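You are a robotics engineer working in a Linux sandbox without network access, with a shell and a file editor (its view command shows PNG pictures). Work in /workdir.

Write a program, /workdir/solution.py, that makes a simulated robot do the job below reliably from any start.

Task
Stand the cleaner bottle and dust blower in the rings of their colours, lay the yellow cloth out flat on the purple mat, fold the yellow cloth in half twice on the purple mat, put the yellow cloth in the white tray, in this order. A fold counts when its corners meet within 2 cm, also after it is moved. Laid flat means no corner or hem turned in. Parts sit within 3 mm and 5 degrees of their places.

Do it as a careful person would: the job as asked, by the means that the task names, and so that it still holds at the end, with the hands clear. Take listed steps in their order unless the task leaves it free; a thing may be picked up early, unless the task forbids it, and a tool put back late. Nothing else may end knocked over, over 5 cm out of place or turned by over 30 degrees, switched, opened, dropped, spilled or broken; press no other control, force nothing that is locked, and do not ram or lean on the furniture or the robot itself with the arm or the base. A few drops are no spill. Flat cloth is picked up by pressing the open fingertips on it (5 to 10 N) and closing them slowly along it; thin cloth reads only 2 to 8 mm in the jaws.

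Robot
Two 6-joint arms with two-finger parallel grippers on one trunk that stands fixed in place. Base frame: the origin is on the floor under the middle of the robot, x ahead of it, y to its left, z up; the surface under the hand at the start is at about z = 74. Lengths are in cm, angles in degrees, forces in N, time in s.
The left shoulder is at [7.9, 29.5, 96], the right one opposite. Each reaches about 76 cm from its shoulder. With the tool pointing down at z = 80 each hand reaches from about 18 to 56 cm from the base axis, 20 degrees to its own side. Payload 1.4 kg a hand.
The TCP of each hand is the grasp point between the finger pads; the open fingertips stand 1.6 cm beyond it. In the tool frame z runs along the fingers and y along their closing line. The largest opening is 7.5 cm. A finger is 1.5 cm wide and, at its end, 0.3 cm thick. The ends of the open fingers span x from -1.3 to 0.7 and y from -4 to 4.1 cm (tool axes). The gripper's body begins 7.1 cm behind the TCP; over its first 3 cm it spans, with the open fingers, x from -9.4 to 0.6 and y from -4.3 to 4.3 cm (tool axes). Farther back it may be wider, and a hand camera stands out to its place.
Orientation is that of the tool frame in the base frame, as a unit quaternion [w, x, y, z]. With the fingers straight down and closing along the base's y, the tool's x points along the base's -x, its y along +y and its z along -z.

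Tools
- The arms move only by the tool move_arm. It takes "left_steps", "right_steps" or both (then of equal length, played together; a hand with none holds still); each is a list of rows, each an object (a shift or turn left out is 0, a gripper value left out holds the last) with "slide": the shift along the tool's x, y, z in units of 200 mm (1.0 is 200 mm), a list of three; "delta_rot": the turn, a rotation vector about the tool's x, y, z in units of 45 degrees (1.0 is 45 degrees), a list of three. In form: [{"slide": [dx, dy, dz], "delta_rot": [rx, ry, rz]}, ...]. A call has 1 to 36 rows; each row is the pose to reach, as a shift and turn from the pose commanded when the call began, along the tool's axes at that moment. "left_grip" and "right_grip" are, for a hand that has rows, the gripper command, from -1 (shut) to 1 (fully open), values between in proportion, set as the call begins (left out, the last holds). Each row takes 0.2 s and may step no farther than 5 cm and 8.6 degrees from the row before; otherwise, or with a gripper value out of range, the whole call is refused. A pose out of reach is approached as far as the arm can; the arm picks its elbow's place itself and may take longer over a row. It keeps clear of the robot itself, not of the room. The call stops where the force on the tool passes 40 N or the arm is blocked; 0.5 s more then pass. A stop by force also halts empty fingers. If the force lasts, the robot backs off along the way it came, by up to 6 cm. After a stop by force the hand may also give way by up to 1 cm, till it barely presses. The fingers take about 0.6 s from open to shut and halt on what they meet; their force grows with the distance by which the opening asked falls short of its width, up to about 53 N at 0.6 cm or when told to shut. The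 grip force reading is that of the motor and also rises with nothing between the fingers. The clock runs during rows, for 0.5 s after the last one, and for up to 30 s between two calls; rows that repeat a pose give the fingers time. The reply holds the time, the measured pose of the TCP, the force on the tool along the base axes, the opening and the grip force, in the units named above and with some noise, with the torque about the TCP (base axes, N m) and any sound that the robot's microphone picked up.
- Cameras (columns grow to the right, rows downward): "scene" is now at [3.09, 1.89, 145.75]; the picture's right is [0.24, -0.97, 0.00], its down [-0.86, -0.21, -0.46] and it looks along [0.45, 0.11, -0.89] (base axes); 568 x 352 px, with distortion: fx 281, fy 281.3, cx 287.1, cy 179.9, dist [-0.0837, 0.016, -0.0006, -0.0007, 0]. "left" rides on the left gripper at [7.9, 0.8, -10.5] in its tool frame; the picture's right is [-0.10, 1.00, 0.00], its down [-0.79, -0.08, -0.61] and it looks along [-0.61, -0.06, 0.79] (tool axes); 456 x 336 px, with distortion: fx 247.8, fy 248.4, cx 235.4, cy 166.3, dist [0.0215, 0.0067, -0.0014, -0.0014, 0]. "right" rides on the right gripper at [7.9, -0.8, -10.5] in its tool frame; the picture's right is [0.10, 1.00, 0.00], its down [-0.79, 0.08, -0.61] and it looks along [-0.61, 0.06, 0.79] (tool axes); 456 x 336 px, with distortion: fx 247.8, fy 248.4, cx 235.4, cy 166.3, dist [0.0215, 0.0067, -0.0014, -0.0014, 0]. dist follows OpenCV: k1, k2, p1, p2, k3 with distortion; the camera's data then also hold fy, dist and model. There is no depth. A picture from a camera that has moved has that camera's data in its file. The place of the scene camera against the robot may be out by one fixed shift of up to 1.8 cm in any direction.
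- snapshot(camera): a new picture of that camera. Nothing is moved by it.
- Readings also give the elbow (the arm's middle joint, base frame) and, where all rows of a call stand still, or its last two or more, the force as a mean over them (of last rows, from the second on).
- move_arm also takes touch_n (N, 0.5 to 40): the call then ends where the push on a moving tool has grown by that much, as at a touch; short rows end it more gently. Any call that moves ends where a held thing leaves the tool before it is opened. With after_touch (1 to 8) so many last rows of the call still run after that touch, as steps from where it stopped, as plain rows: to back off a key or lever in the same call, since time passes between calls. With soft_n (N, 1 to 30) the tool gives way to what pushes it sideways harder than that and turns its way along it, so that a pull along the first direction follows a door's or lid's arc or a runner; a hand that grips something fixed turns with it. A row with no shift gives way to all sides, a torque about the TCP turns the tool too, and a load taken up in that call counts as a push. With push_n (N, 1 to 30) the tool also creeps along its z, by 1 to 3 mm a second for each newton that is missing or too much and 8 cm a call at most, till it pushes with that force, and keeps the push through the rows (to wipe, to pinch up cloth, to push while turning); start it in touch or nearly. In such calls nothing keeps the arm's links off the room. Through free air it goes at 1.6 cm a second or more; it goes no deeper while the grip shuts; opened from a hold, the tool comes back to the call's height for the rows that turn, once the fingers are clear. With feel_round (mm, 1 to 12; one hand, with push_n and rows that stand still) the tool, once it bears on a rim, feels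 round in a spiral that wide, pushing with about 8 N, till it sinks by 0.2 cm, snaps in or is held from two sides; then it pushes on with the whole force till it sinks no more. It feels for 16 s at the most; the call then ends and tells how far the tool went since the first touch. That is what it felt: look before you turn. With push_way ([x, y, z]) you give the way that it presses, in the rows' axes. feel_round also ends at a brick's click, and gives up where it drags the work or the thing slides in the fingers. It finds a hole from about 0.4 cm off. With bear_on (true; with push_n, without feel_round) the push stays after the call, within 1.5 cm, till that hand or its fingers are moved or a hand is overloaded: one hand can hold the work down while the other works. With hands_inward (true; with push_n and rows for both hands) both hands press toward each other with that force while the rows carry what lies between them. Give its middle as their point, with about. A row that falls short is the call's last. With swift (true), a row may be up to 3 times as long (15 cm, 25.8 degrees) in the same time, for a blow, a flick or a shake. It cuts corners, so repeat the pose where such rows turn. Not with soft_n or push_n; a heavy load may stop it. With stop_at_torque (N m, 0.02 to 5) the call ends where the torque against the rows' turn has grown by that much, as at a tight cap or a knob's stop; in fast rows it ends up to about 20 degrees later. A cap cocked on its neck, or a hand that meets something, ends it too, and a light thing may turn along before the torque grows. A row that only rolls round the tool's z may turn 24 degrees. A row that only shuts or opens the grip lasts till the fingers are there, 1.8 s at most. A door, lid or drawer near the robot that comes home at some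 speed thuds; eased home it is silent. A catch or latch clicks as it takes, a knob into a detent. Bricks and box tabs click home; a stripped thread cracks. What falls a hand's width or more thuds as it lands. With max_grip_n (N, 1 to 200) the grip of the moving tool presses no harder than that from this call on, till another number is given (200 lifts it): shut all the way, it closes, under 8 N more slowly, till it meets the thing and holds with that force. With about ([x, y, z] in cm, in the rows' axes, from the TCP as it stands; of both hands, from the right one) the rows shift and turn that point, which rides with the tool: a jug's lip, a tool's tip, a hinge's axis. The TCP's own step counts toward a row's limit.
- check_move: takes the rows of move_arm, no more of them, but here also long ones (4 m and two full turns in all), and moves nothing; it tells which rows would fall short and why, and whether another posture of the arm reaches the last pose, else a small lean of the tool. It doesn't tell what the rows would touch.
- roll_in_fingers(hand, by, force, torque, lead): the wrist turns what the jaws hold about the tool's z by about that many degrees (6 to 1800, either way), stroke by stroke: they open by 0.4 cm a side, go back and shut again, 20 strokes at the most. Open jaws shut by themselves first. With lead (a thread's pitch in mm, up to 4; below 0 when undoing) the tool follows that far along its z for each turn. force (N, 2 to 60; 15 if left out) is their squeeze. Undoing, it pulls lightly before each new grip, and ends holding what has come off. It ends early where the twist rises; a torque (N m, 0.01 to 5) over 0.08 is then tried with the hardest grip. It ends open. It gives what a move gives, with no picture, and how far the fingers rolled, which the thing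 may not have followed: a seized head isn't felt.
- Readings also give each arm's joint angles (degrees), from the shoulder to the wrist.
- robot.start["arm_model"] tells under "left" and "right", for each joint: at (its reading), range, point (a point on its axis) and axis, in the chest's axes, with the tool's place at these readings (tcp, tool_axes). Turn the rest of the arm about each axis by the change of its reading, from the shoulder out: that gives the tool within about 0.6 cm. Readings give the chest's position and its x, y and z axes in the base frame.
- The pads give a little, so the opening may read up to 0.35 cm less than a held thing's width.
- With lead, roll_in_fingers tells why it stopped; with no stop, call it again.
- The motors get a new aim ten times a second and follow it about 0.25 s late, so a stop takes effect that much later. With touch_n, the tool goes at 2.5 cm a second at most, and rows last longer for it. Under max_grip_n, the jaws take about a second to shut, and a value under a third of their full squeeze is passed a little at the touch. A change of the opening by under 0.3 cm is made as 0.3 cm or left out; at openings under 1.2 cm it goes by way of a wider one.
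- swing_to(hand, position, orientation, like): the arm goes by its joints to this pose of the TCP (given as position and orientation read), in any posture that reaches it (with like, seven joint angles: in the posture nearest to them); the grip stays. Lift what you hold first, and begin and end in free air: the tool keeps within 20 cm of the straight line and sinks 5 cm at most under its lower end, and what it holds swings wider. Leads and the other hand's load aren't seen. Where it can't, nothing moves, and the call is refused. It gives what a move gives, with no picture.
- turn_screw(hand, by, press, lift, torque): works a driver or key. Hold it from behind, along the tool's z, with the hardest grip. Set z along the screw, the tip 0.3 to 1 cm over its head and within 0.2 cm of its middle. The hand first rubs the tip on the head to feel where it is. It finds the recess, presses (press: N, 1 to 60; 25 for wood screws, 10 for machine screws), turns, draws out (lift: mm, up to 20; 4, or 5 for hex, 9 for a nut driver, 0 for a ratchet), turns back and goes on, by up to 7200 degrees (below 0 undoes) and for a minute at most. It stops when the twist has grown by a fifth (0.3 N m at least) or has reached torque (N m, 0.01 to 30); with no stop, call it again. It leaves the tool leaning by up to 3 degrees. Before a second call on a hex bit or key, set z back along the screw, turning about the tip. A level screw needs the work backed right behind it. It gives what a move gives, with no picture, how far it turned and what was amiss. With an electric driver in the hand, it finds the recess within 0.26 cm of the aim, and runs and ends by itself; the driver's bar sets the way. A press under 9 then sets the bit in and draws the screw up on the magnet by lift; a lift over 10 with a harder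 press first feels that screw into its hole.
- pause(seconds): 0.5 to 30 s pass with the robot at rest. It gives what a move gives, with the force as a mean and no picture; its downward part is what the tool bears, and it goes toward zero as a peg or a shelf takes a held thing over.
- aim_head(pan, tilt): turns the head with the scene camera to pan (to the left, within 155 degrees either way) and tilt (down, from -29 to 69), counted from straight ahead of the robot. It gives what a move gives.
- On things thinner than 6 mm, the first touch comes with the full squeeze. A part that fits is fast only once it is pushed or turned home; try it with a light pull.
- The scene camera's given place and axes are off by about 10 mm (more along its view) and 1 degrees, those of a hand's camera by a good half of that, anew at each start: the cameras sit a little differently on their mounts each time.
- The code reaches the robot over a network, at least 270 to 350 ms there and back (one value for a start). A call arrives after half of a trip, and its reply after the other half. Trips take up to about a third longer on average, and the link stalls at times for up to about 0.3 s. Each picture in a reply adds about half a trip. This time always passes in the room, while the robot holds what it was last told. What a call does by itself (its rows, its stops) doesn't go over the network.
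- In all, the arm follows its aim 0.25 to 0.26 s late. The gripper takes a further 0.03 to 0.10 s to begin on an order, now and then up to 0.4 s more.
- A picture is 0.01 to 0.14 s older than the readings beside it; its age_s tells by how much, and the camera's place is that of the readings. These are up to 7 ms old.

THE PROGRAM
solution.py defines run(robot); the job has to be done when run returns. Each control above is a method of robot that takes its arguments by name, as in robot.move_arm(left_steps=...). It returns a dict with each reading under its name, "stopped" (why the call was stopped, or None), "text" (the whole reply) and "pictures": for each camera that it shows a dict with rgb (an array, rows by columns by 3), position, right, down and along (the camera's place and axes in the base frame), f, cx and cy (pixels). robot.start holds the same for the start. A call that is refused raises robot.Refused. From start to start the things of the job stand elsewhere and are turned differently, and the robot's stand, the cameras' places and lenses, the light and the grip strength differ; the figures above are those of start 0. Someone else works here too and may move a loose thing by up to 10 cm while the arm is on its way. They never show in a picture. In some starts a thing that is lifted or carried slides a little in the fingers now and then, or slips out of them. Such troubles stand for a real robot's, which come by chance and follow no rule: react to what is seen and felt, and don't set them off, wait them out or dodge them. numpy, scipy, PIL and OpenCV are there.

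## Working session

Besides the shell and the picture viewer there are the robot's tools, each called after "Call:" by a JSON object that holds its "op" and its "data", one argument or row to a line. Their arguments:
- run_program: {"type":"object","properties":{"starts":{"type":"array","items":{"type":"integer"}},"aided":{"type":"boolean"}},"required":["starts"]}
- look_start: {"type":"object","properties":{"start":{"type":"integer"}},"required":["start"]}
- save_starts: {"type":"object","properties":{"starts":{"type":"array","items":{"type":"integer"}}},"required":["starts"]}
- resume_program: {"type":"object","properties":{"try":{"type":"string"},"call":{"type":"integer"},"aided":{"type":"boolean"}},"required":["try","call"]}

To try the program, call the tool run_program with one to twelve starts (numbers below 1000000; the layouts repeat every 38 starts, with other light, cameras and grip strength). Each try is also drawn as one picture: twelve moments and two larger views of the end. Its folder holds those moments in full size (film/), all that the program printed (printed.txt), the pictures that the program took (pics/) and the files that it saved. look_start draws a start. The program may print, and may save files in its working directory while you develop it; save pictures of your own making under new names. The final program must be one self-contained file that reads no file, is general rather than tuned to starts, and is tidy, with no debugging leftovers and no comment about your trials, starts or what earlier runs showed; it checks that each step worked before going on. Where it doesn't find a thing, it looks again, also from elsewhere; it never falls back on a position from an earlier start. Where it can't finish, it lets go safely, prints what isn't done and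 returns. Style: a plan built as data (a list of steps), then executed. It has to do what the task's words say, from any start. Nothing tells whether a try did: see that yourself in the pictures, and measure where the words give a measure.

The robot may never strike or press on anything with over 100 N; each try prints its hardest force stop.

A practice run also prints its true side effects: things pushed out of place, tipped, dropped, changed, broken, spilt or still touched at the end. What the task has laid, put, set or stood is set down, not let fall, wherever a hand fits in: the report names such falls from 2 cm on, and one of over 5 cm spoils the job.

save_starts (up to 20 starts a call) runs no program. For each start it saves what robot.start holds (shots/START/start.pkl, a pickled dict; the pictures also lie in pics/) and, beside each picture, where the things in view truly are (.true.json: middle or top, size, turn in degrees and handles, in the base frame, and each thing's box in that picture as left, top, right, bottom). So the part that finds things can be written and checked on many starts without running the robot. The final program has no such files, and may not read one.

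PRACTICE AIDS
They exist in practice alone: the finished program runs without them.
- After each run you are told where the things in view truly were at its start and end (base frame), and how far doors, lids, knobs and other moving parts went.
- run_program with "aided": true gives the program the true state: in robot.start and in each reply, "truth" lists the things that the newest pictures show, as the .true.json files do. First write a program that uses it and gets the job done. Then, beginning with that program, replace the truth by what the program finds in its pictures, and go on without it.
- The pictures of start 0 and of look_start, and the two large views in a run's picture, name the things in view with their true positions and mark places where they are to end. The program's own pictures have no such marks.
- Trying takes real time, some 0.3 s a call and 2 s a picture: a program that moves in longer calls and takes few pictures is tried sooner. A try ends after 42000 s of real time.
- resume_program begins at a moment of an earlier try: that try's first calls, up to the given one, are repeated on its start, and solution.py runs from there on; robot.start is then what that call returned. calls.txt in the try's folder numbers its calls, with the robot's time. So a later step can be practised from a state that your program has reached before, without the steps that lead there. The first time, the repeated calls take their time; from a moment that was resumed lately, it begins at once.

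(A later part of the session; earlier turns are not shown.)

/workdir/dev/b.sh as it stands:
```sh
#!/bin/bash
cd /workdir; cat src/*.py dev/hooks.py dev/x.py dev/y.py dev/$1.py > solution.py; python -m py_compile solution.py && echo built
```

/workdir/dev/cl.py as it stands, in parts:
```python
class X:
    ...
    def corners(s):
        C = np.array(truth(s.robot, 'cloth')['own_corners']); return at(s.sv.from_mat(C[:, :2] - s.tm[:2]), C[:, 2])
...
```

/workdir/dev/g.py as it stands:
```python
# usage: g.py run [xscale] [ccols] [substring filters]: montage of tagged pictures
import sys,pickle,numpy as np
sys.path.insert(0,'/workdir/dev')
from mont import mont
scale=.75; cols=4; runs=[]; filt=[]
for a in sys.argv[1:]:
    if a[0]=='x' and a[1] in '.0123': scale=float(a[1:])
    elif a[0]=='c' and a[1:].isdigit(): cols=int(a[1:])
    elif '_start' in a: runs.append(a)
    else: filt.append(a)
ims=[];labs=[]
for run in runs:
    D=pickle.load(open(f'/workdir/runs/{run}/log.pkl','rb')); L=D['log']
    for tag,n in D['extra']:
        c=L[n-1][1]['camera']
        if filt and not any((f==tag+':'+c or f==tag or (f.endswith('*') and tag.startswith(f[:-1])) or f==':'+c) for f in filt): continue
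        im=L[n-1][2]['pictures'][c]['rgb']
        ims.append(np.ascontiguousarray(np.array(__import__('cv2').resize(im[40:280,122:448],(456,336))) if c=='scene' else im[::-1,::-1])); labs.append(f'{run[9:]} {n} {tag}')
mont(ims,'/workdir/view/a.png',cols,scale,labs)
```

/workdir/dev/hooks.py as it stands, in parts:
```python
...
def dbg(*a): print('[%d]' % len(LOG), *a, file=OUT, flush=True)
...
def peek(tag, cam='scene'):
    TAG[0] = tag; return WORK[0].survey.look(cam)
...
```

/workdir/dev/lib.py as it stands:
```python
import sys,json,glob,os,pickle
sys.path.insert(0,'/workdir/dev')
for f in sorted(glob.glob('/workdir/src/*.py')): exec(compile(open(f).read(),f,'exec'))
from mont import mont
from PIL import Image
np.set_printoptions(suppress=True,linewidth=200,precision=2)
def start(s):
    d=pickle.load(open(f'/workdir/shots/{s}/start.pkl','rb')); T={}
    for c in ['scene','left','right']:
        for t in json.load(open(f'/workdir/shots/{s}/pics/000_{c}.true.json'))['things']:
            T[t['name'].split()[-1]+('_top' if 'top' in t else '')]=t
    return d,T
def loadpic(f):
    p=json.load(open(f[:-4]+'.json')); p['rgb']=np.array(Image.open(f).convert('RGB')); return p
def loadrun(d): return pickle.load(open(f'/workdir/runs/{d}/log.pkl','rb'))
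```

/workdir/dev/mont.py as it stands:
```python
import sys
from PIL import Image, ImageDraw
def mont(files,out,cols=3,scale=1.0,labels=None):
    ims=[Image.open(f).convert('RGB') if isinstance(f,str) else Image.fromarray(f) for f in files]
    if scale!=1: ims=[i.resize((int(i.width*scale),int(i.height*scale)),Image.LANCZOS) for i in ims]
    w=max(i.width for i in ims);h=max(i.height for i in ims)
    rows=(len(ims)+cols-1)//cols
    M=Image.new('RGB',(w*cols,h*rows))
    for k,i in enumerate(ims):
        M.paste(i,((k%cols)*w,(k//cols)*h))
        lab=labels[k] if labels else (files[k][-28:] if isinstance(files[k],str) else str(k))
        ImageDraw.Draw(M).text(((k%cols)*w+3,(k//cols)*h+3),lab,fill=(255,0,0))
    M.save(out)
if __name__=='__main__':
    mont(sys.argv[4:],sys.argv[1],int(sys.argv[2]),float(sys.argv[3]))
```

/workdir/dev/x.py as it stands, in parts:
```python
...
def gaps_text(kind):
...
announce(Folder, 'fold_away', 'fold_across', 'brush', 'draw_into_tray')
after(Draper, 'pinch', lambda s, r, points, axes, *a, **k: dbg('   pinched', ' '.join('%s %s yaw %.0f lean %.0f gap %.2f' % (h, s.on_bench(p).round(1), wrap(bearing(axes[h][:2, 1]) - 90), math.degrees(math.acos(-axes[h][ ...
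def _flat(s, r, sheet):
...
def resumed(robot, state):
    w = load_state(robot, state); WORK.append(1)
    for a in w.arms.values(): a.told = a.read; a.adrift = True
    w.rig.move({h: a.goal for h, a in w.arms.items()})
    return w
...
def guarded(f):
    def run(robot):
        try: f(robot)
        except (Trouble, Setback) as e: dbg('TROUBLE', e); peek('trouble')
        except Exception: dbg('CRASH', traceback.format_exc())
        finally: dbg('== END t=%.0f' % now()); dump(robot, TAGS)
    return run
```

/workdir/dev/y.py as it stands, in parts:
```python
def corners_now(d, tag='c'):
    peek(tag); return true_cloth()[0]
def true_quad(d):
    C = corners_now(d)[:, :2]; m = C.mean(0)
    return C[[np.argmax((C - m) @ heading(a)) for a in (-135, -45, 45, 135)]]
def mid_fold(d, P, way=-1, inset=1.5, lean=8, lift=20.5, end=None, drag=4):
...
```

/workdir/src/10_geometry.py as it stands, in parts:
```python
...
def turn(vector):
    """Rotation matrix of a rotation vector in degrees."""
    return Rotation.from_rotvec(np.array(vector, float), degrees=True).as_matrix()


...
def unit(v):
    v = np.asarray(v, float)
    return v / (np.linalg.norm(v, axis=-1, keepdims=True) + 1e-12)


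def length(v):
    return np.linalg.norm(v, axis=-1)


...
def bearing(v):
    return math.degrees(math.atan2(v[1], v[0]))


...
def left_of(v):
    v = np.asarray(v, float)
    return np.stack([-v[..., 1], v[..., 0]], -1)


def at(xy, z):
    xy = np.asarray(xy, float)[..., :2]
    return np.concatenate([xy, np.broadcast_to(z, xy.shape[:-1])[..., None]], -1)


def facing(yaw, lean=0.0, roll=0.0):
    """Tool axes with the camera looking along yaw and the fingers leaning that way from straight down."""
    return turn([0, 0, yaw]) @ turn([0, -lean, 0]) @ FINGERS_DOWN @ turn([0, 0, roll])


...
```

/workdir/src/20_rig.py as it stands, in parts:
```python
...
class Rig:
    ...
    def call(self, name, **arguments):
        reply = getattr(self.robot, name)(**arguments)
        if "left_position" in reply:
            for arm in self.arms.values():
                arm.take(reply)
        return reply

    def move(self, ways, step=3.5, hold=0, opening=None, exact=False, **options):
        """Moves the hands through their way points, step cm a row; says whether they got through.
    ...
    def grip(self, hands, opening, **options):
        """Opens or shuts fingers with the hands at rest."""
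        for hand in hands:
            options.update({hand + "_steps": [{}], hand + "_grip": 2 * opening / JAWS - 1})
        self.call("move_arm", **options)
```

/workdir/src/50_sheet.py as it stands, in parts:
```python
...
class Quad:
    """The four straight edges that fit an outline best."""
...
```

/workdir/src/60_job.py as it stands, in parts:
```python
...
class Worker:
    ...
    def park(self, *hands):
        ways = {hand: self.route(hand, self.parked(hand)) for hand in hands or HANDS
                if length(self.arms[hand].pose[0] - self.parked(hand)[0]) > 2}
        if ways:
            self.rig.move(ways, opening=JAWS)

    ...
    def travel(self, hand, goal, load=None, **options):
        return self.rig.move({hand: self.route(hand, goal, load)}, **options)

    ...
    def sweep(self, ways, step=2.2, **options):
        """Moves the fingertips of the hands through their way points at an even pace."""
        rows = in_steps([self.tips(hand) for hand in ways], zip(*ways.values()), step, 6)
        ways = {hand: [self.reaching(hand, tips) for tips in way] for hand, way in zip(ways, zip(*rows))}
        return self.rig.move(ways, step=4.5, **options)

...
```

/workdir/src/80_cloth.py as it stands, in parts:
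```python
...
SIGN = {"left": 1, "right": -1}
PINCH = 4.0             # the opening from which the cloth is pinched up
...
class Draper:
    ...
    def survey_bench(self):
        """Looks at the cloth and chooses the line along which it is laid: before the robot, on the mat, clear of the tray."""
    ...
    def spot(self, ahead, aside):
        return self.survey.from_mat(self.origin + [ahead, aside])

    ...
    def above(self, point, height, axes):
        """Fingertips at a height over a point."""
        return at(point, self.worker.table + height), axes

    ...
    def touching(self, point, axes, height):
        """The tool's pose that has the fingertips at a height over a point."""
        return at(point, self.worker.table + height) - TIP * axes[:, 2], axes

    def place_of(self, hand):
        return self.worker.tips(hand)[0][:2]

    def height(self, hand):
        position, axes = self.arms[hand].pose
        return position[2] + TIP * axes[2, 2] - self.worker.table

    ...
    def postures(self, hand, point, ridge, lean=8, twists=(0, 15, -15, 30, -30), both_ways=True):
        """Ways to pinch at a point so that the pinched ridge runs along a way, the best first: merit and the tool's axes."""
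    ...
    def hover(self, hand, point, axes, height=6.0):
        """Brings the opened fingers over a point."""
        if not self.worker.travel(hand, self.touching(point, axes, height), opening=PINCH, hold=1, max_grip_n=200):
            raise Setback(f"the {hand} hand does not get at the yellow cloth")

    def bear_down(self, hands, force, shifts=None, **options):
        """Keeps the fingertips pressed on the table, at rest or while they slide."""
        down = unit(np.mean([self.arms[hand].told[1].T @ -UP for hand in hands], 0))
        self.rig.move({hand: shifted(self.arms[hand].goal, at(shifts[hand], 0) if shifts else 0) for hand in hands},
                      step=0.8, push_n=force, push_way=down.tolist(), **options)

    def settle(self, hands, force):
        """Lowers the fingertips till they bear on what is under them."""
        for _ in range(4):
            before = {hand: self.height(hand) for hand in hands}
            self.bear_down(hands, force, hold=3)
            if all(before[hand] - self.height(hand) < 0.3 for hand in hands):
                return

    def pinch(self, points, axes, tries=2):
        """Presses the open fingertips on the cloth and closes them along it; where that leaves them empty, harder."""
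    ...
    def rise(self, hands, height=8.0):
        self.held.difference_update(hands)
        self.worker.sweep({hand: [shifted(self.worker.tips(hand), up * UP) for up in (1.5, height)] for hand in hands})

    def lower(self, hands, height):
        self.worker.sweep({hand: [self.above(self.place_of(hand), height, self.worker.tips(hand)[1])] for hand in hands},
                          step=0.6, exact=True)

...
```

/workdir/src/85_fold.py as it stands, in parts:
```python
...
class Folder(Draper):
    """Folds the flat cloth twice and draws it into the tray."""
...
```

```bash
cd /workdir && python - <<'E'
import re
s=open('dev/x.py').read()
s=s.replace("math.degrees(math.acos(-axes[h][2, 2]))","math.degrees(math.acos(min(1, -axes[h][2, 2])))")
open('dev/x.py','w').write(s)
E
cat >> dev/y.py <<'E'
def probe(d, h, p, axes, opening, force, tag, lift=5, back=True, **kw):
    w = d.worker
    w.travel(h, d.touching(p, axes, 5), opening=opening, hold=1, max_grip_n=200)
    d.rig.move({h: d.touching(p, axes, 1.0)}, step=1.2, exact=True); d.settle([h], force); h0 = d.height(h)
    d.bear_down([h], force, hold=8, opening=0, **kw); g0 = d.arms[h].gap
    w.sweep({h: [d.above(d.place_of(h), lift, axes)]}, step=1.5)
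    peek(tag); dbg('>>', tag, 'opening', opening, 'force', force, 'h %.2f' % h0, 'gap', g0, d.arms[h].gap)
    if back:
        d.lower([h], 0.2); d.bear_down([h], 5, hold=5, opening=opening); d.rise([h], 6)
E
cat > dev/e34.py <<'E'
def go(robot):
    w = resumed(robot, '052_start0/stood'); d = Folder(w); d.survey_bench(); C = corners_now(d)[:, :2]
    L, R = C[C[:, 1] > 0].mean(0), C[C[:, 1] < 0].mean(0); n = -left_of(unit(L - R)); axes = facing(bearing(n), 10)
    for h, share, opening, force in (('left', 0.2, 7.5, 6), ('right', 0.8, 7.5, 15), ('left', 0.5, 4, 25)):
        probe(d, h, L + (R - L) * share - 1.8 * n, axes, opening, force, 'p%d' % force); w.park(); peek('after')
run = guarded(go)
E
dev/b.sh e34
```

```text
built
```

Call:
{"op": "resume_program", "data": {
  "try": "056_start0",
  "call": 167,
  "aided": true
}}

```text
start 0: the program ran to its end; ended at 456 s after 39 calls; force stops 0; side effects: none; picture: runs/059_start0/film.png
truly, at the start (base frame, cm): blue screen cleaner bottle middle [42.9, 16.1, 81.2], turned -69.0 degrees; red dust blower middle [60.9, 7.5, 80.4], turned 2.0 degrees; yellow cloth middle [43.9, -23.8, 75.8], its own corners [[37.6, -19.3, 74.1], [36.0, -30.8, 74.1], [51.3, -24.1, 74.1], [43.5, -15.6, 74.5]], 25% lying open; purple mat top [54.6, 8.6, 74.0], turned -90.0 degrees; white tray top [36.8, 46.9, 74.4], turned -90.0 degrees; white tray middle [40.6, 46.9, 75.8], turned -90.0 degrees
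truly, at the end (base frame, cm): blue screen cleaner bottle middle [53.2, 52.0, 81.6], turned -23.0 degrees; red dust blower middle [53.1, 42.0, 80.8], turned 40.0 degrees; yellow cloth middle [43.3, 3.5, 74.5], its own corners [[49.5, 21.1, 74.6], [52.2, 17.2, 74.5], [54.5, -10.6, 74.1], [50.1, -10.1, 74.7]], 48% lying open; purple mat top [54.6, 8.6, 74.0], turned -90.0 degrees; white tray top [36.8, 46.9, 74.4], turned -90.0 degrees; white tray middle [40.6, 46.9, 75.8], turned -90.0 degrees; red-taped hard disk middle [37.6, 74.8, 79.6], turned -90.0 degrees
```

```bash
cd /workdir && cut -c1-200 runs/059_start0/dbg.txt; python dev/g.py 059_start0 x.7 c4
```

```text
[2]   <survey_bench> t=375 open 0.49 top 1.9 (48.3 21.4 0.6) (48.6 21.4 1.7) (48.9 -13.8 1.2) (48.6 -13.0 0.1) sides [ 1.1 35.2  1.4 34.4]
[3]   <c> t=375 open 0.49 top 1.9 (48.3 21.4 0.6) (48.6 21.4 1.7) (48.9 -13.8 1.2) (48.6 -13.0 0.1) sides [ 1.1 35.2  1.4 34.4]
[10]   <p6> t=394 open 0.48 top 5.7 (48.3 21.4 0.7) (49.3 17.3 4.9) (53.0 -9.1 0.8) (48.7 -12.8 0.1) sides [ 5.9 27.   5.7 34.2]
[10] >> p6 opening 7.5 force 6 h 0.13 gap 0.73 0.34
[15]   <after> t=404 open 0.49 top 1.8 (48.4 21.7 0.3) (49.6 19.5 1.4) (53.1 -9.2 0.8) (48.7 -12.8 0.1) sides [ 2.7 29.   5.7 34.5]
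[22]   <p15> t=420 open 0.44 top 7.0 (48.7 20.8 0.1) (50.1 18.7 1.0) (52.1 -9.0 4.8) (48.8 -8.1 1.0) sides [ 2.6 28.1  5.1 28.9]
[22] >> p15 opening 7.5 force 15 h -0.28 gap 0.35 0.35
[27]   <after> t=430 open 0.47 top 2.9 (48.7 20.8 0.2) (50.1 18.7 1.1) (52.3 -11.9 1.1) (48.7 -10.4 0.8) sides [ 2.6 30.7  3.9 31.2]
[34]   <p25> t=445 open 0.47 top 6.0 (48.6 20.8 0.5) (51.2 16.8 0.5) (53.3 -10.6 0.2) (48.8 -10.5 0.7) sides [ 4.7 27.5  4.5 31.3]
[34] >> p25 opening 4 force 25 h -0.07 gap 0.22 0.22
[39]   <after> t=456 open 0.48 top 2.3 (48.6 20.8 0.6) (51.2 16.8 0.5) (53.2 -11.0 0.1) (48.8 -10.4 0.7) sides [ 4.7 27.9  4.5 31.2]
[39] == END t=456
```

View /workdir/view/a.png

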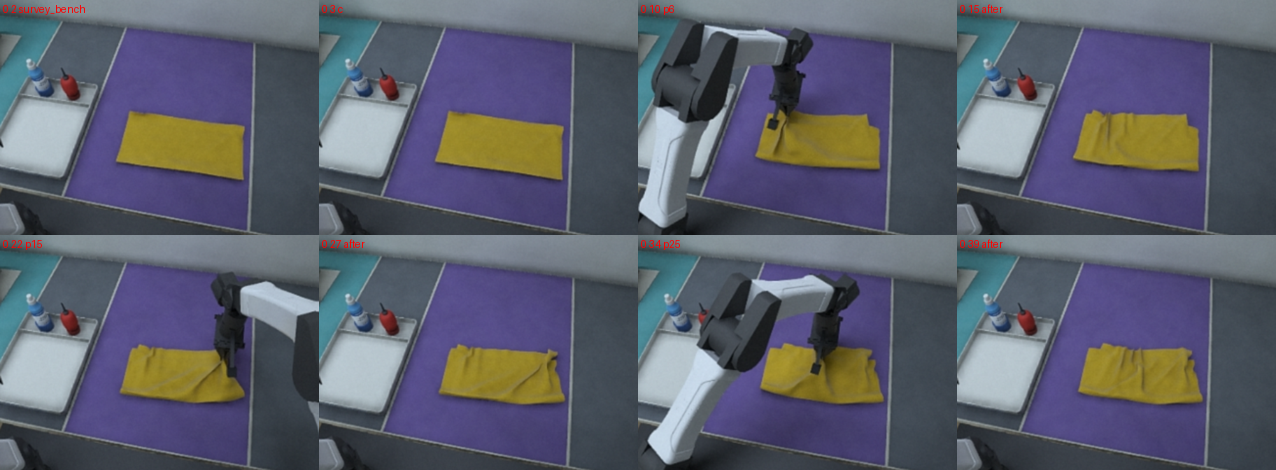

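```bash
cd /workdir && cat >> dev/y.py <<'E'
def pre_ridge(d, h, p, yaw, opening, lean=10):
    axes = facing(yaw, lean); w = d.worker
    w.travel(h, d.touching(p, axes, 5), opening=opening, hold=1, max_grip_n=200)
    d.rig.move({h: d.touching(p, axes, 0.9)}, step=1.2, exact=True); d.settle([h], 6)
    d.bear_down([h], 6, hold=8, opening=0); dbg('ridge gap', d.arms[h].gap)
    w.sweep({h: [d.above(d.place_of(h), 1.0, axes)]}, step=1); d.rig.grip([h], 3); d.rise([h], 7)
def hem_pairs(d):
    C = corners_now(d)[:, :2]; k = min(((0, 1, 2, 3), (0, 3, 1, 2)), key=lambda p: length(C[p[0]] - C[p[1]]))
    return sorted([C[list(k[:2])].mean(0), C[list(k[2:])].mean(0)], key=lambda p: -p[1])
E
cat > dev/e35.py <<'E'
def go(robot):
    w = resumed(robot, '052_start0/stood'); d = Folder(w); d.survey_bench(); P = true_quad(d)
    n = unit(P[1] + P[2] - P[0] - P[3]); pre_ridge(d, 'left', (P[0] + P[3]) / 2 + 1.5 * n, bearing(n), 4); w.park()
    mid_fold(d, true_quad(d), way=-1)
    L, R = hem_pairs(d); n = -left_of(unit(L - R))
    probe(d, 'left', (L + R) / 2 - 1.8 * n, facing(bearing(n), 10), 7.5, 8, 'two', lift=12, back=False); peek('two', 'left'); peek('two', 'right')
run = guarded(go)
E
dev/b.sh e35
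```

```text
built
```

Call:
{"op": "resume_program", "data": {
  "try": "052_start0",
  "call": 148,
  "aided": true
}}

```text
start 0: the program ran to its end; ended at 421 s after 39 calls; force stops 0; side effects: clean cloth is still touched; picture: runs/060_start0/film.png
truly, at the start (base frame, cm): blue screen cleaner bottle middle [42.9, 16.1, 81.2], turned -69.0 degrees; red dust blower middle [60.9, 7.5, 80.4], turned 2.0 degrees; yellow cloth middle [43.9, -23.8, 75.8], its own corners [[37.6, -19.3, 74.1], [36.0, -30.8, 74.1], [51.3, -24.1, 74.1], [43.5, -15.6, 74.5]], 25% lying open; purple mat top [54.6, 8.6, 74.0], turned -90.0 degrees; white tray top [36.8, 46.9, 74.4], turned -90.0 degrees; white tray middle [40.6, 46.9, 75.8], turned -90.0 degrees
truly, at the end (base frame, cm): blue screen cleaner bottle middle [53.2, 52.0, 81.6], turned -23.0 degrees; yellow cloth middle [43.7, 4.5, 76.9], its own corners [[48.3, 22.7, 74.7], [54.2, 7.9, 75.0], [55.4, -1.4, 74.6], [49.9, -11.5, 74.1]], 41% lying open; purple mat top [54.6, 8.6, 74.0], turned -90.0 degrees; white tray top [36.8, 46.9, 74.4], turned -90.0 degrees; white tray middle [40.6, 46.9, 75.8], turned -90.0 degrees
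```

```bash
cd /workdir && cut -c1-200 runs/060_start0/dbg.txt; python dev/g.py 060_start0 x.7 c4
```

```text
[2]   <survey_bench> t=330 open 0.97 top 1.5 (30.4 21.5 0.3) (65.0 20.3 1.1) (63.2 -15.0 0.5) (28.7 -11.8 1.4) sides [34.6 35.4 34.7 33.3]
[3]   <c> t=330 open 0.97 top 1.5 (30.4 21.5 0.3) (65.0 20.3 1.1) (63.2 -15.0 0.5) (28.7 -11.8 1.4) sides [34.6 35.4 34.7 33.3]
[8] ridge gap 0.26
[13]   <c> t=356 open 0.95 top 1.7 (29.5 20.5 0.4) (64.4 20.2 1.1) (62.5 -14.9 0.6) (28.0 -10.5 1.4) sides [34.9 35.2 34.8 31. ]
[21]    pinched left [46.6 15.1] yaw -93 lean 8 gap 0.19 right [ 45.5 -15. ] yaw 87 lean 8 gap 0.26
[23]   <hang> t=385 open 0.12 top 21.9 (59.0 21.6 6.3) (62.4 19.4 4.4) (57.9 -14.6 4.8) (55.3 -12.1 4.6) sides [ 4.5 34.2  3.5 34. ]
[23] hanging [[59.0, 21.6, 6.3], [62.4, 19.4, 4.4], [57.9, -14.6, 4.8], [55.3, -12.1, 4.6]]
[25]   <laid> t=391 open 0.50 top 3.1 (47.4 22.5 0.3) (50.4 21.3 1.1) (48.8 -13.9 0.1) (48.7 -11.9 0.1) sides [ 3.3 35.3  2.  34.4]
[25] laid max 3.29  L 3.29 (3.0 -1.1 0.8) R 2.01 (0.2 -2.0 0.0)
[29]   <fold1> t=399 open 0.51 top 1.5 (47.4 22.5 0.3) (50.5 21.3 1.0) (48.8 -13.8 0.1) (48.7 -11.9 0.1) sides [ 3.4 35.2  1.9 34.4]
[29] == FOLD1 max 3.36  L 3.36 (3.1 -1.1 0.7) R 1.91 (0.2 -1.9 0.0)
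[30]   <c> t=399 open 0.51 top 1.5 (47.4 22.5 0.3) (50.5 21.3 1.0) (48.8 -13.8 0.1) (48.7 -11.9 0.1) sides [ 3.4 35.2  1.9 34.4]
[37]   <two> t=419 open 0.41 top 12.6 (47.4 22.4 0.7) (53.1 7.5 1.0) (54.2 -1.8 0.6) (48.6 -11.8 0.1) sides [15.9  9.4 11.5 34.2]
[37] >> two opening 7.5 force 8 h 0.19 gap 0.28 0.28
[39] == END t=419
```

View /workdir/view/a.png

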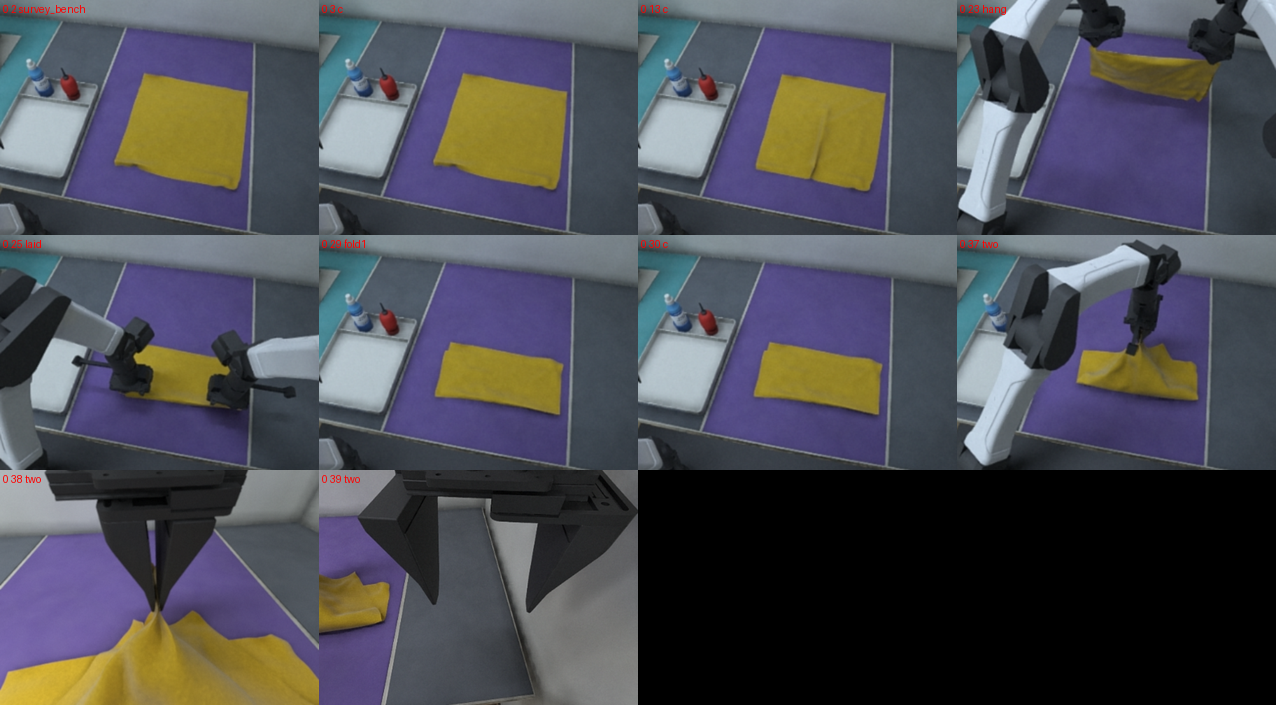

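```bash
cd /workdir && grep ">>" runs/058_start0/dbg.txt | cut -c1-150; python dev/g.py 058_start0 x1 c3 :right
```

```text
[6] >> before tip1s [ 28.65 -11.78   1.4 ] sides [34.72 33.34]
[15] >> before tip24s [ 28.55 -11.88   1.3 ] sides [34.81 33.44]
[27] >> before flanks [ 28.45 -11.87   1.2 ] sides [34.91 33.45]
[37] >> before spread [ 28.35 -12.17   0.9 ] sides [34.98 33.74]
[47] >> end [ 28.34 -12.57   1.1 ] sides [34.96 34.15]
```

View /workdir/view/a.png

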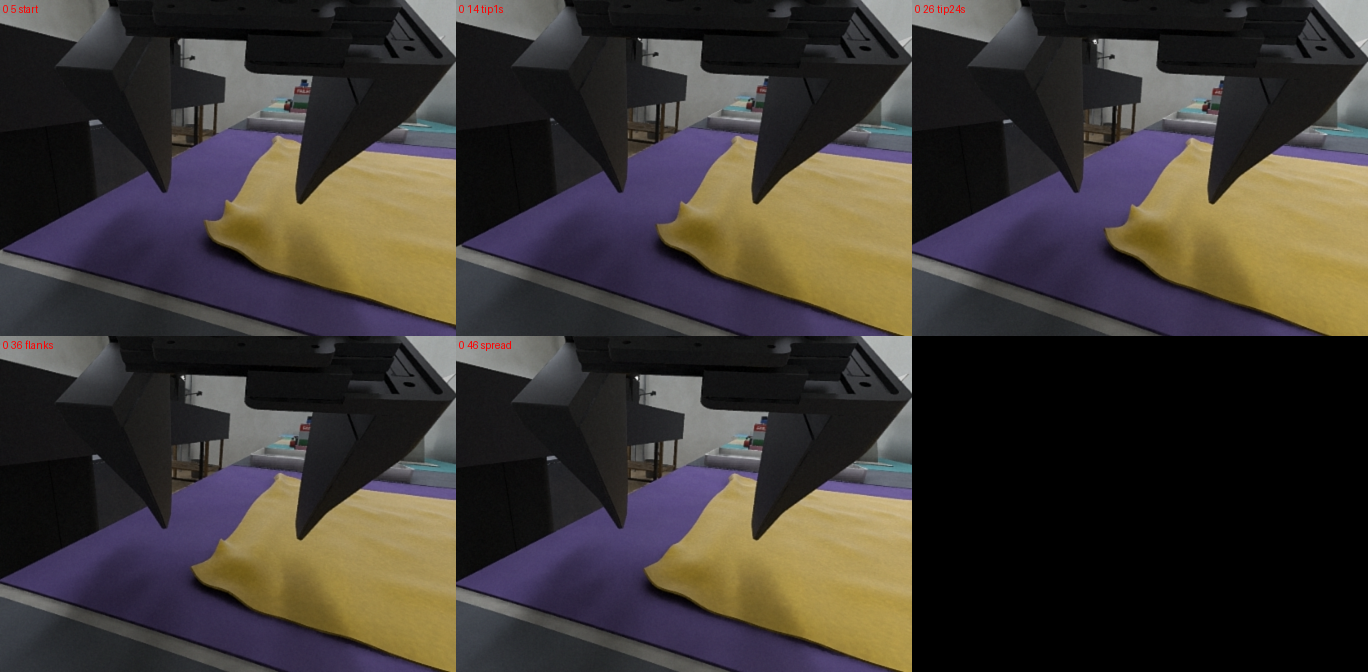

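```bash
cd /workdir && cat > dev/e36.py <<'E'
def go(robot):
    w = resumed(robot, '052_start0/stood'); d = Folder(w); q = Quad(d.survey_bench(), 0)
    L, R = hem_pairs(d); n = -left_of(unit(L - R)); S = q.corners[[0, 3]].mean(0); N = (L + R) / 2; dbg(S, N); axes = facing(bearing(N - S), 10)
    probe(d, 'left', S + 1.5 * n, axes, 7.5, 8, 'spine', lift=1.5, back=False); peek('spine', 'left')
    for z in (5, 9):
        w.sweep({'left': [d.above(d.place_of('left'), z, axes)]}, step=1.5); peek('z%d' % z); peek('z%d' % z, 'left')
    d.lower(['left'], 2); d.rig.grip(['left'], 3); d.rise(['left'], 7); w.park(); peek('ridge')
    L, R = hem_pairs(d)
    probe(d, 'left', (L + R) / 2 - 1.8 * n, axes, 7.5, 6, 'two', lift=12, back=False); peek('two', 'left')
run = guarded(go)
E
dev/b.sh e36
```

```text
built
```

Call:
{"op": "resume_program", "data": {
  "try": "056_start0",
  "call": 167,
  "aided": true
}}

```text
start 0: the program ran to its end; ended at 436 s after 31 calls; force stops 0; side effects: clean cloth is still touched; picture: runs/061_start0/film.png
truly, at the start (base frame, cm): blue screen cleaner bottle middle [42.9, 16.1, 81.2], turned -69.0 degrees; red dust blower middle [60.9, 7.5, 80.4], turned 2.0 degrees; yellow cloth middle [43.9, -23.8, 75.8], its own corners [[37.6, -19.3, 74.1], [36.0, -30.8, 74.1], [51.3, -24.1, 74.1], [43.5, -15.6, 74.5]], 25% lying open; purple mat top [54.6, 8.6, 74.0], turned -90.0 degrees; white tray top [36.8, 46.9, 74.4], turned -90.0 degrees; white tray middle [40.6, 46.9, 75.8], turned -90.0 degrees
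truly, at the end (base frame, cm): blue screen cleaner bottle middle [53.2, 52.0, 81.6], turned -23.0 degrees; yellow cloth middle [39.9, 3.5, 82.5], its own corners [[46.9, 8.7, 74.7], [46.8, 8.3, 75.9], [48.0, 1.7, 75.6], [47.0, 3.4, 74.2]], 11% lying open; purple mat top [54.6, 8.6, 74.0], turned -90.0 degrees; white tray middle [40.6, 46.9, 75.8], turned -90.0 degrees
```

```bash
cd /workdir && cut -c1-200 runs/061_start0/dbg.txt; python dev/g.py 061_start0 x.7 c4
```

```text
[2]   <survey_bench> t=375 open 0.49 top 1.9 (48.3 21.4 0.6) (48.6 21.4 1.7) (48.9 -13.8 1.2) (48.6 -13.0 0.1) sides [ 1.1 35.2  1.4 34.4]
[3]   <c> t=375 open 0.49 top 1.9 (48.3 21.4 0.6) (48.6 21.4 1.7) (48.9 -13.8 1.2) (48.6 -13.0 0.1) sides [ 1.1 35.2  1.4 34.4]
[3] [32.06  3.59] [48.61  3.96]
[10]   <spine> t=394 open 0.46 top 3.6 (45.9 20.9 0.7) (45.8 20.9 1.1) (46.0 -13.4 1.4) (46.5 -13.1 0.1) sides [ 0.4 34.3  1.4 34. ]
[10] >> spine opening 7.5 force 8 h 0.19 gap 0.34 0.32
[13]   <z5> t=396 open 0.43 top 7.6 (45.3 20.0 0.7) (45.2 20.0 1.1) (45.4 -12.5 1.4) (45.8 -12.4 0.1) sides [ 0.4 32.5  1.4 32.4]
[16]   <z9> t=399 open 0.36 top 11.5 (44.1 17.8 0.7) (44.0 17.8 1.2) (44.2 -10.5 1.4) (44.6 -10.4 0.1) sides [ 0.5 28.3  1.4 28.2]
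[22]   <ridge> t=415 open 0.36 top 6.1 (44.1 17.8 0.7) (44.0 17.8 1.1) (44.2 -10.4 1.4) (44.6 -10.4 0.1) sides [ 0.4 28.2  1.4 28.2]
[23]   <c> t=415 open 0.36 top 6.1 (44.1 17.8 0.7) (44.0 17.8 1.1) (44.2 -10.4 1.4) (44.6 -10.4 0.1) sides [ 0.4 28.2  1.4 28.2]
[30]   <two> t=435 open 0.11 top 17.9 (45.8 8.4 0.7) (45.7 8.0 1.9) (46.8 1.2 1.6) (45.9 3.0 0.1) sides [1.3 6.9 2.5 5.4]
[30] >> two opening 7.5 force 6 h 0.23 gap 0.38 0.31
[31] == END t=435
```

View /workdir/view/a.png

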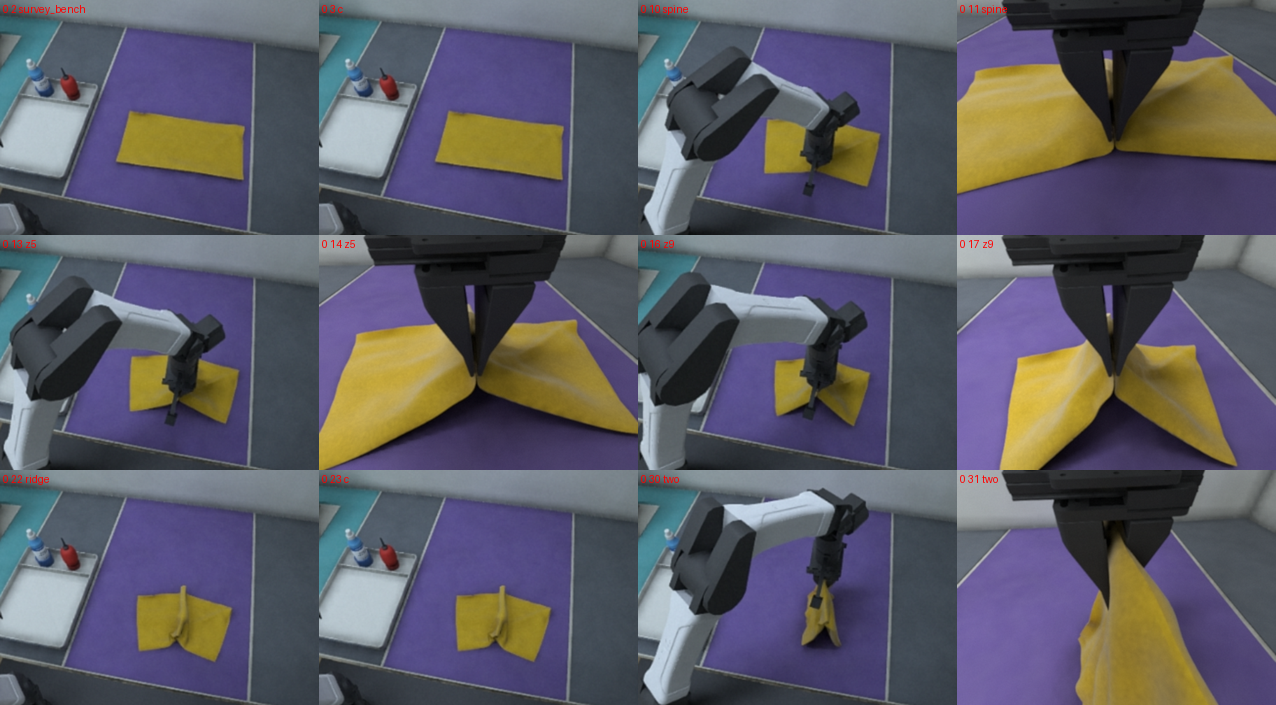

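```bash
cd /workdir && cat >> dev/y.py <<'E'
def ridge_fold(d, S, N, lift=7, opening=7.5, at_share=0.5, tip=1.5, roll=35, top=19.5, drag=4, end=7, lean=5):
    w, h = d.worker, 'left'; n = unit(N - S); left = left_of(n); axes = facing(bearing(n), lean)
    probe(d, h, S + 1.5 * n, axes, opening, 8, 'spine', lift=lift, back=False); peek('spine', h)
    d.lower([h], lift - 3); d.rig.grip([h], 4.5)
    w.sweep({h: [d.above(d.place_of(h), 9, axes)]}); peek('ridge', h); peek('ridge')
    c = S + (N - S) * at_share - 0.8 * n
    w.sweep({h: [d.above(c, 9, axes)]}); w.sweep({h: [d.above(c, tip, axes)]}, step=1.5, exact=True); peek('around', h)
    d.rig.grip([h], 0); dbg('ridge gap', d.arms[h].gap); peek('shut', h)
    e = c + end * left; s = e - (16 + drag) * left
    rolled = lambda a: turn(at(n, 0) * a) @ axes
    w.sweep({h: [d.above(c, 10, axes), d.above((c + s) / 2, top, axes), d.above(s - 2 * left, top, axes)]}, step=2, hold=2); peek('hang'); peek('hang', h); dbg('hang', gaps_text(2))
    w.sweep({h: [d.above(s, 15, rolled(-roll / 3)), d.above(s + 11 * left, 5, rolled(-roll)), d.above(e - left, 2, rolled(-roll)), d.above(e, 1.2, rolled(-roll))]}, step=1.6, hold=1)
    peek('laid'); dbg('laid', gaps_text(2)); peek('laid', h)
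    d.rig.grip([h], 3); w.sweep({h: [d.above(e + 4 * left, 4, rolled(-roll)), d.above(e + 6 * left, 10, axes)]}); peek('free', h); w.park(); peek('fold2'); dbg('== FOLD2', gaps_text(2))
E
cat > dev/e37.py <<'E'
def go(robot):
    w = resumed(robot, '052_start0/stood'); d = Folder(w); q = Quad(d.survey_bench(), 0)
    L, R = hem_pairs(d); ridge_fold(d, q.corners[[0, 3]].mean(0), (L + R) / 2)
run = guarded(go)
E
dev/b.sh e37; python - <<'E'
exec(open('/workdir/dev/lib.py').read())
a=turn([-35,0,0])@facing(0,5); print('fingers point',a[:,2])
E
```

```text
built
fingers point [ 0.09 -0.57 -0.82]
```

Call:
{"op": "resume_program", "data": {
  "try": "056_start0",
  "call": 167,
  "aided": true
}}

```text
start 0: the program ran to its end; ended at 427 s after 32 calls; force stops 0; side effects: none; picture: runs/062_start0/film.png
truly, at the start (base frame, cm): blue screen cleaner bottle middle [42.9, 16.1, 81.2], turned -69.0 degrees; red dust blower middle [60.9, 7.5, 80.4], turned 2.0 degrees; yellow cloth middle [43.9, -23.8, 75.8], its own corners [[37.6, -19.3, 74.1], [36.0, -30.8, 74.1], [51.3, -24.1, 74.1], [43.5, -15.6, 74.5]], 25% lying open; purple mat top [54.6, 8.6, 74.0], turned -90.0 degrees; white tray top [36.8, 46.9, 74.4], turned -90.0 degrees; white tray middle [40.6, 46.9, 75.8], turned -90.0 degrees
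truly, at the end (base frame, cm): blue screen cleaner bottle middle [53.2, 52.0, 81.6], turned -23.0 degrees; red dust blower middle [53.1, 42.0, 80.8], turned 40.0 degrees; yellow cloth middle [39.5, 4.8, 74.8], its own corners [[46.5, -4.1, 74.3], [44.2, -1.9, 74.1], [46.0, -4.5, 76.1], [46.3, -4.7, 74.1]], 26% lying open; purple mat top [54.6, 8.6, 74.0], turned -90.0 degrees; white tray top [36.8, 46.9, 74.4], turned -90.0 degrees; white tray middle [40.6, 46.9, 75.8], turned -90.0 degrees
```

```bash
cd /workdir && cut -c1-200 runs/062_start0/dbg.txt; python dev/g.py 062_start0 x.7 c5
```

```text
[2]   <survey_bench> t=375 open 0.49 top 1.9 (48.3 21.4 0.6) (48.6 21.4 1.7) (48.9 -13.8 1.2) (48.6 -13.0 0.1) sides [ 1.1 35.2  1.4 34.4]
[3]   <c> t=375 open 0.49 top 1.9 (48.3 21.4 0.6) (48.6 21.4 1.7) (48.9 -13.8 1.2) (48.6 -13.0 0.1) sides [ 1.1 35.2  1.4 34.4]
[10]   <spine> t=395 open 0.41 top 8.8 (44.6 19.7 0.7) (44.5 19.7 1.2) (44.6 -12.2 1.4) (45.1 -12.1 0.1) sides [ 0.5 31.9  1.4 31.8]
[10] >> spine opening 7.5 force 8 h 0.15 gap 0.34 0.34
[16]   <ridge> t=400 open 0.42 top 5.0 (44.6 19.7 0.7) (44.5 19.7 1.2) (44.6 -12.2 1.5) (45.1 -12.1 0.1) sides [ 0.5 31.9  1.5 31.8]
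[20] ridge gap 0.3
[23]   <hang> t=411 open 0.07 top 21.9 (45.3 -8.8 2.7) (44.1 -6.3 4.1) (46.7 -11.3 4.0) (45.3 -9.5 3.0) sides [3.1 5.6 2.5 0.8]
[24] hang max 5.65 (-1.2 2.6 4.2) (1.5 -2.3 4.0) (-0.2 -0.5 3.0) (-0.1 0.2 2.6)
[26]   <laid> t=418 open 0.24 top 3.9 (45.3 -4.4 0.3) (43.0 -2.2 0.1) (44.6 -4.6 2.2) (45.0 -5.0 0.1) sides [3.2 3.6 2.2 0.7]
[26] laid max 3.61 (0.2 -0.6 2.2) (0.8 -0.4 0.3) (-1.5 1.9 0.1) (0.6 -1.0 0.1)
[32]   <fold2> t=426 open 0.26 top 3.0 (45.3 -4.4 0.3) (43.0 -2.2 0.1) (44.7 -4.8 2.1) (45.0 -5.0 0.1) sides [3.2 3.7 2.  0.7]
[32] == FOLD2 max 3.74 (0.2 -0.7 2.1) (0.7 -0.3 0.3) (-1.5 1.9 0.1) (0.5 -0.9 0.1)
[32] == END t=426
```

View /workdir/view/a.png

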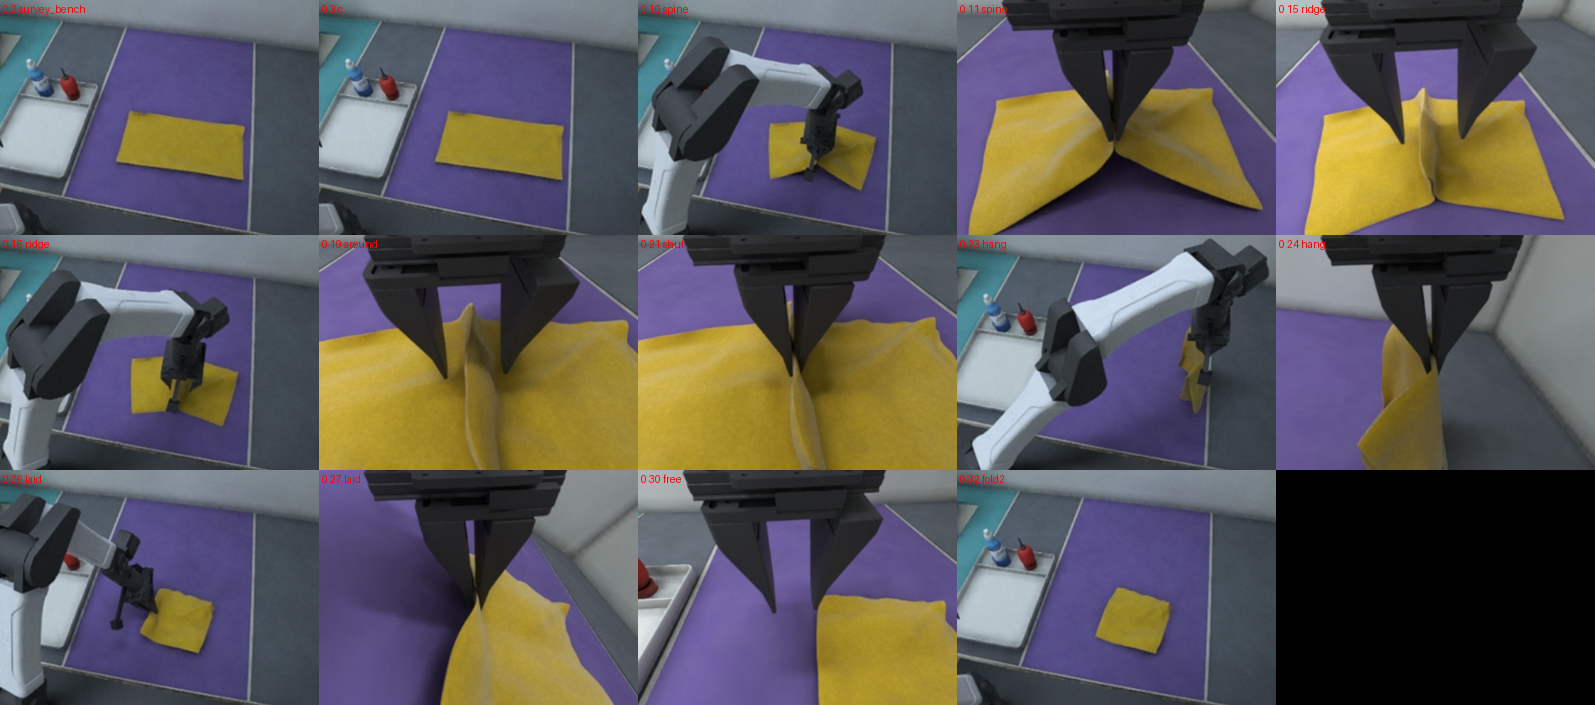

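```bash
cd /workdir && cat > dev/e38.py <<'E'
def go(robot):
    w = resumed(robot, '018_start0/stood'); d = Folder(w); d.survey_bench(); P = true_quad(d)
    def test(h, k, p, ridge, secs, tag):
        axes = d.postures(h, p, ridge, twists=(0,))[0][1]
        d.hover(h, p, axes); d.pinch({h: p}, {h: axes}, 1)
        if secs: w.rig.call('pause', seconds=secs)
        d.lower([h], 0.2); d.bear_down([h], 5, hold=5, opening=PINCH + .5); d.rise([h], 6); peek(tag, h); w.park(); peek(tag)
    dg = lambda k: unit(P[(k + 2) % 4] - P[k])
    test('right', 0, P[0] + 6.5 * dg(0), dg(0), 20, 'along6.5')
    test('left', 3, P[3] + 6.5 * dg(3), left_of(dg(3)), 20, 'across6.5')
    u = unit(P[0] - P[1]); test('right', 1, P[1] + 5.5 * u - 1.9 * left_of(u), u, 20, 'hem5.5')
    test('left', 2, P[2] + 2.8 * dg(2), dg(2), 0, 'short2.8')
    mid_fold(d, true_quad(d), way=-1)
    for h, s in SIGN.items():
        w.travel(h, d.touching(d.spot(44, s * 25), facing(-s * 65, 35), 3), opening=7.5); peek('end', h); w.park()
run = guarded(go)
E
dev/b.sh e38
```

```text
built
```

Call:
{"op": "resume_program", "data": {
  "try": "025_start0",
  "call": 169,
  "aided": true
}}

```text
start 0: the program ran to its end; ended at 377 s after 13 calls; force stops 0; side effects: none; picture: runs/063_start0/film.png
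truly, at the start (base frame, cm): blue screen cleaner bottle middle [42.9, 16.1, 81.2], turned -69.0 degrees; red dust blower middle [60.9, 7.5, 80.4], turned 2.0 degrees; yellow cloth middle [43.9, -23.8, 75.8], its own corners [[37.6, -19.3, 74.1], [36.0, -30.8, 74.1], [51.3, -24.1, 74.1], [43.5, -15.6, 74.5]], 25% lying open; purple mat top [54.6, 8.6, 74.0], turned -90.0 degrees; white tray top [36.8, 46.9, 74.4], turned -90.0 degrees; white tray middle [40.6, 46.9, 75.8], turned -90.0 degrees
truly, at the end (base frame, cm): blue screen cleaner bottle middle [53.0, 51.9, 81.6], turned -22.0 degrees; red dust blower middle [53.1, 42.1, 80.8], turned 39.0 degrees; yellow cloth middle [43.1, 3.8, 74.2], its own corners [[25.2, 20.8, 74.1], [60.7, 21.4, 74.2], [59.9, -14.2, 74.4], [26.8, -14.4, 74.6]], 97% lying open; purple mat top [54.6, 8.6, 74.0], turned -90.0 degrees; white tray top [36.8, 46.9, 74.4], turned -90.0 degrees; white tray middle [40.6, 46.9, 75.8], turned -90.0 degrees
```

```bash
cd /workdir && cut -c1-200 runs/063_start0/dbg.txt; python dev/g.py 063_start0 x.8 c4 :left :right fold1 hem5.5
```

```text
[3]   <survey_bench> t=356 open 0.99 top 0.7 (24.7 22.1 0.1) (60.1 21.5 0.2) (60.1 -13.7 0.4) (24.4 -13.5 0.6) sides [35.4 35.2 35.7 35.6]
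[4]   <c> t=356 open 0.99 top 0.7 (24.7 22.1 0.1) (60.1 21.5 0.2) (60.1 -13.7 0.4) (24.4 -13.5 0.6) sides [35.4 35.2 35.7 35.6]
[12]   !! SETBACK the fingers came up empty pinch<g<test<go
[12] TROUBLE the fingers came up empty
[13]   <trouble> t=376 open 0.97 top 1.6 (24.2 20.8 0.1) (59.7 21.1 0.2) (58.6 -14.5 0.4) (25.5 -14.4 0.6) sides [35.5 35.6 33.1 35.2]
[13] == END t=376Traceback (most recent call last):
  File "/workdir/dev/g.py", line 19, in <module>
    mont(ims,'/workdir/view/a.png',cols,scale,labs)
    ~~~~^^^^^^^^^^^^^^^^^^^^^^^^^^^^^^^^^^^^^^^^^^^
  File "/workdir/dev/mont.py", line 6, in mont
    w=max(i.width for i in ims);h=max(i.height for i in ims)
ValueError: max() iterable argument is empty
```

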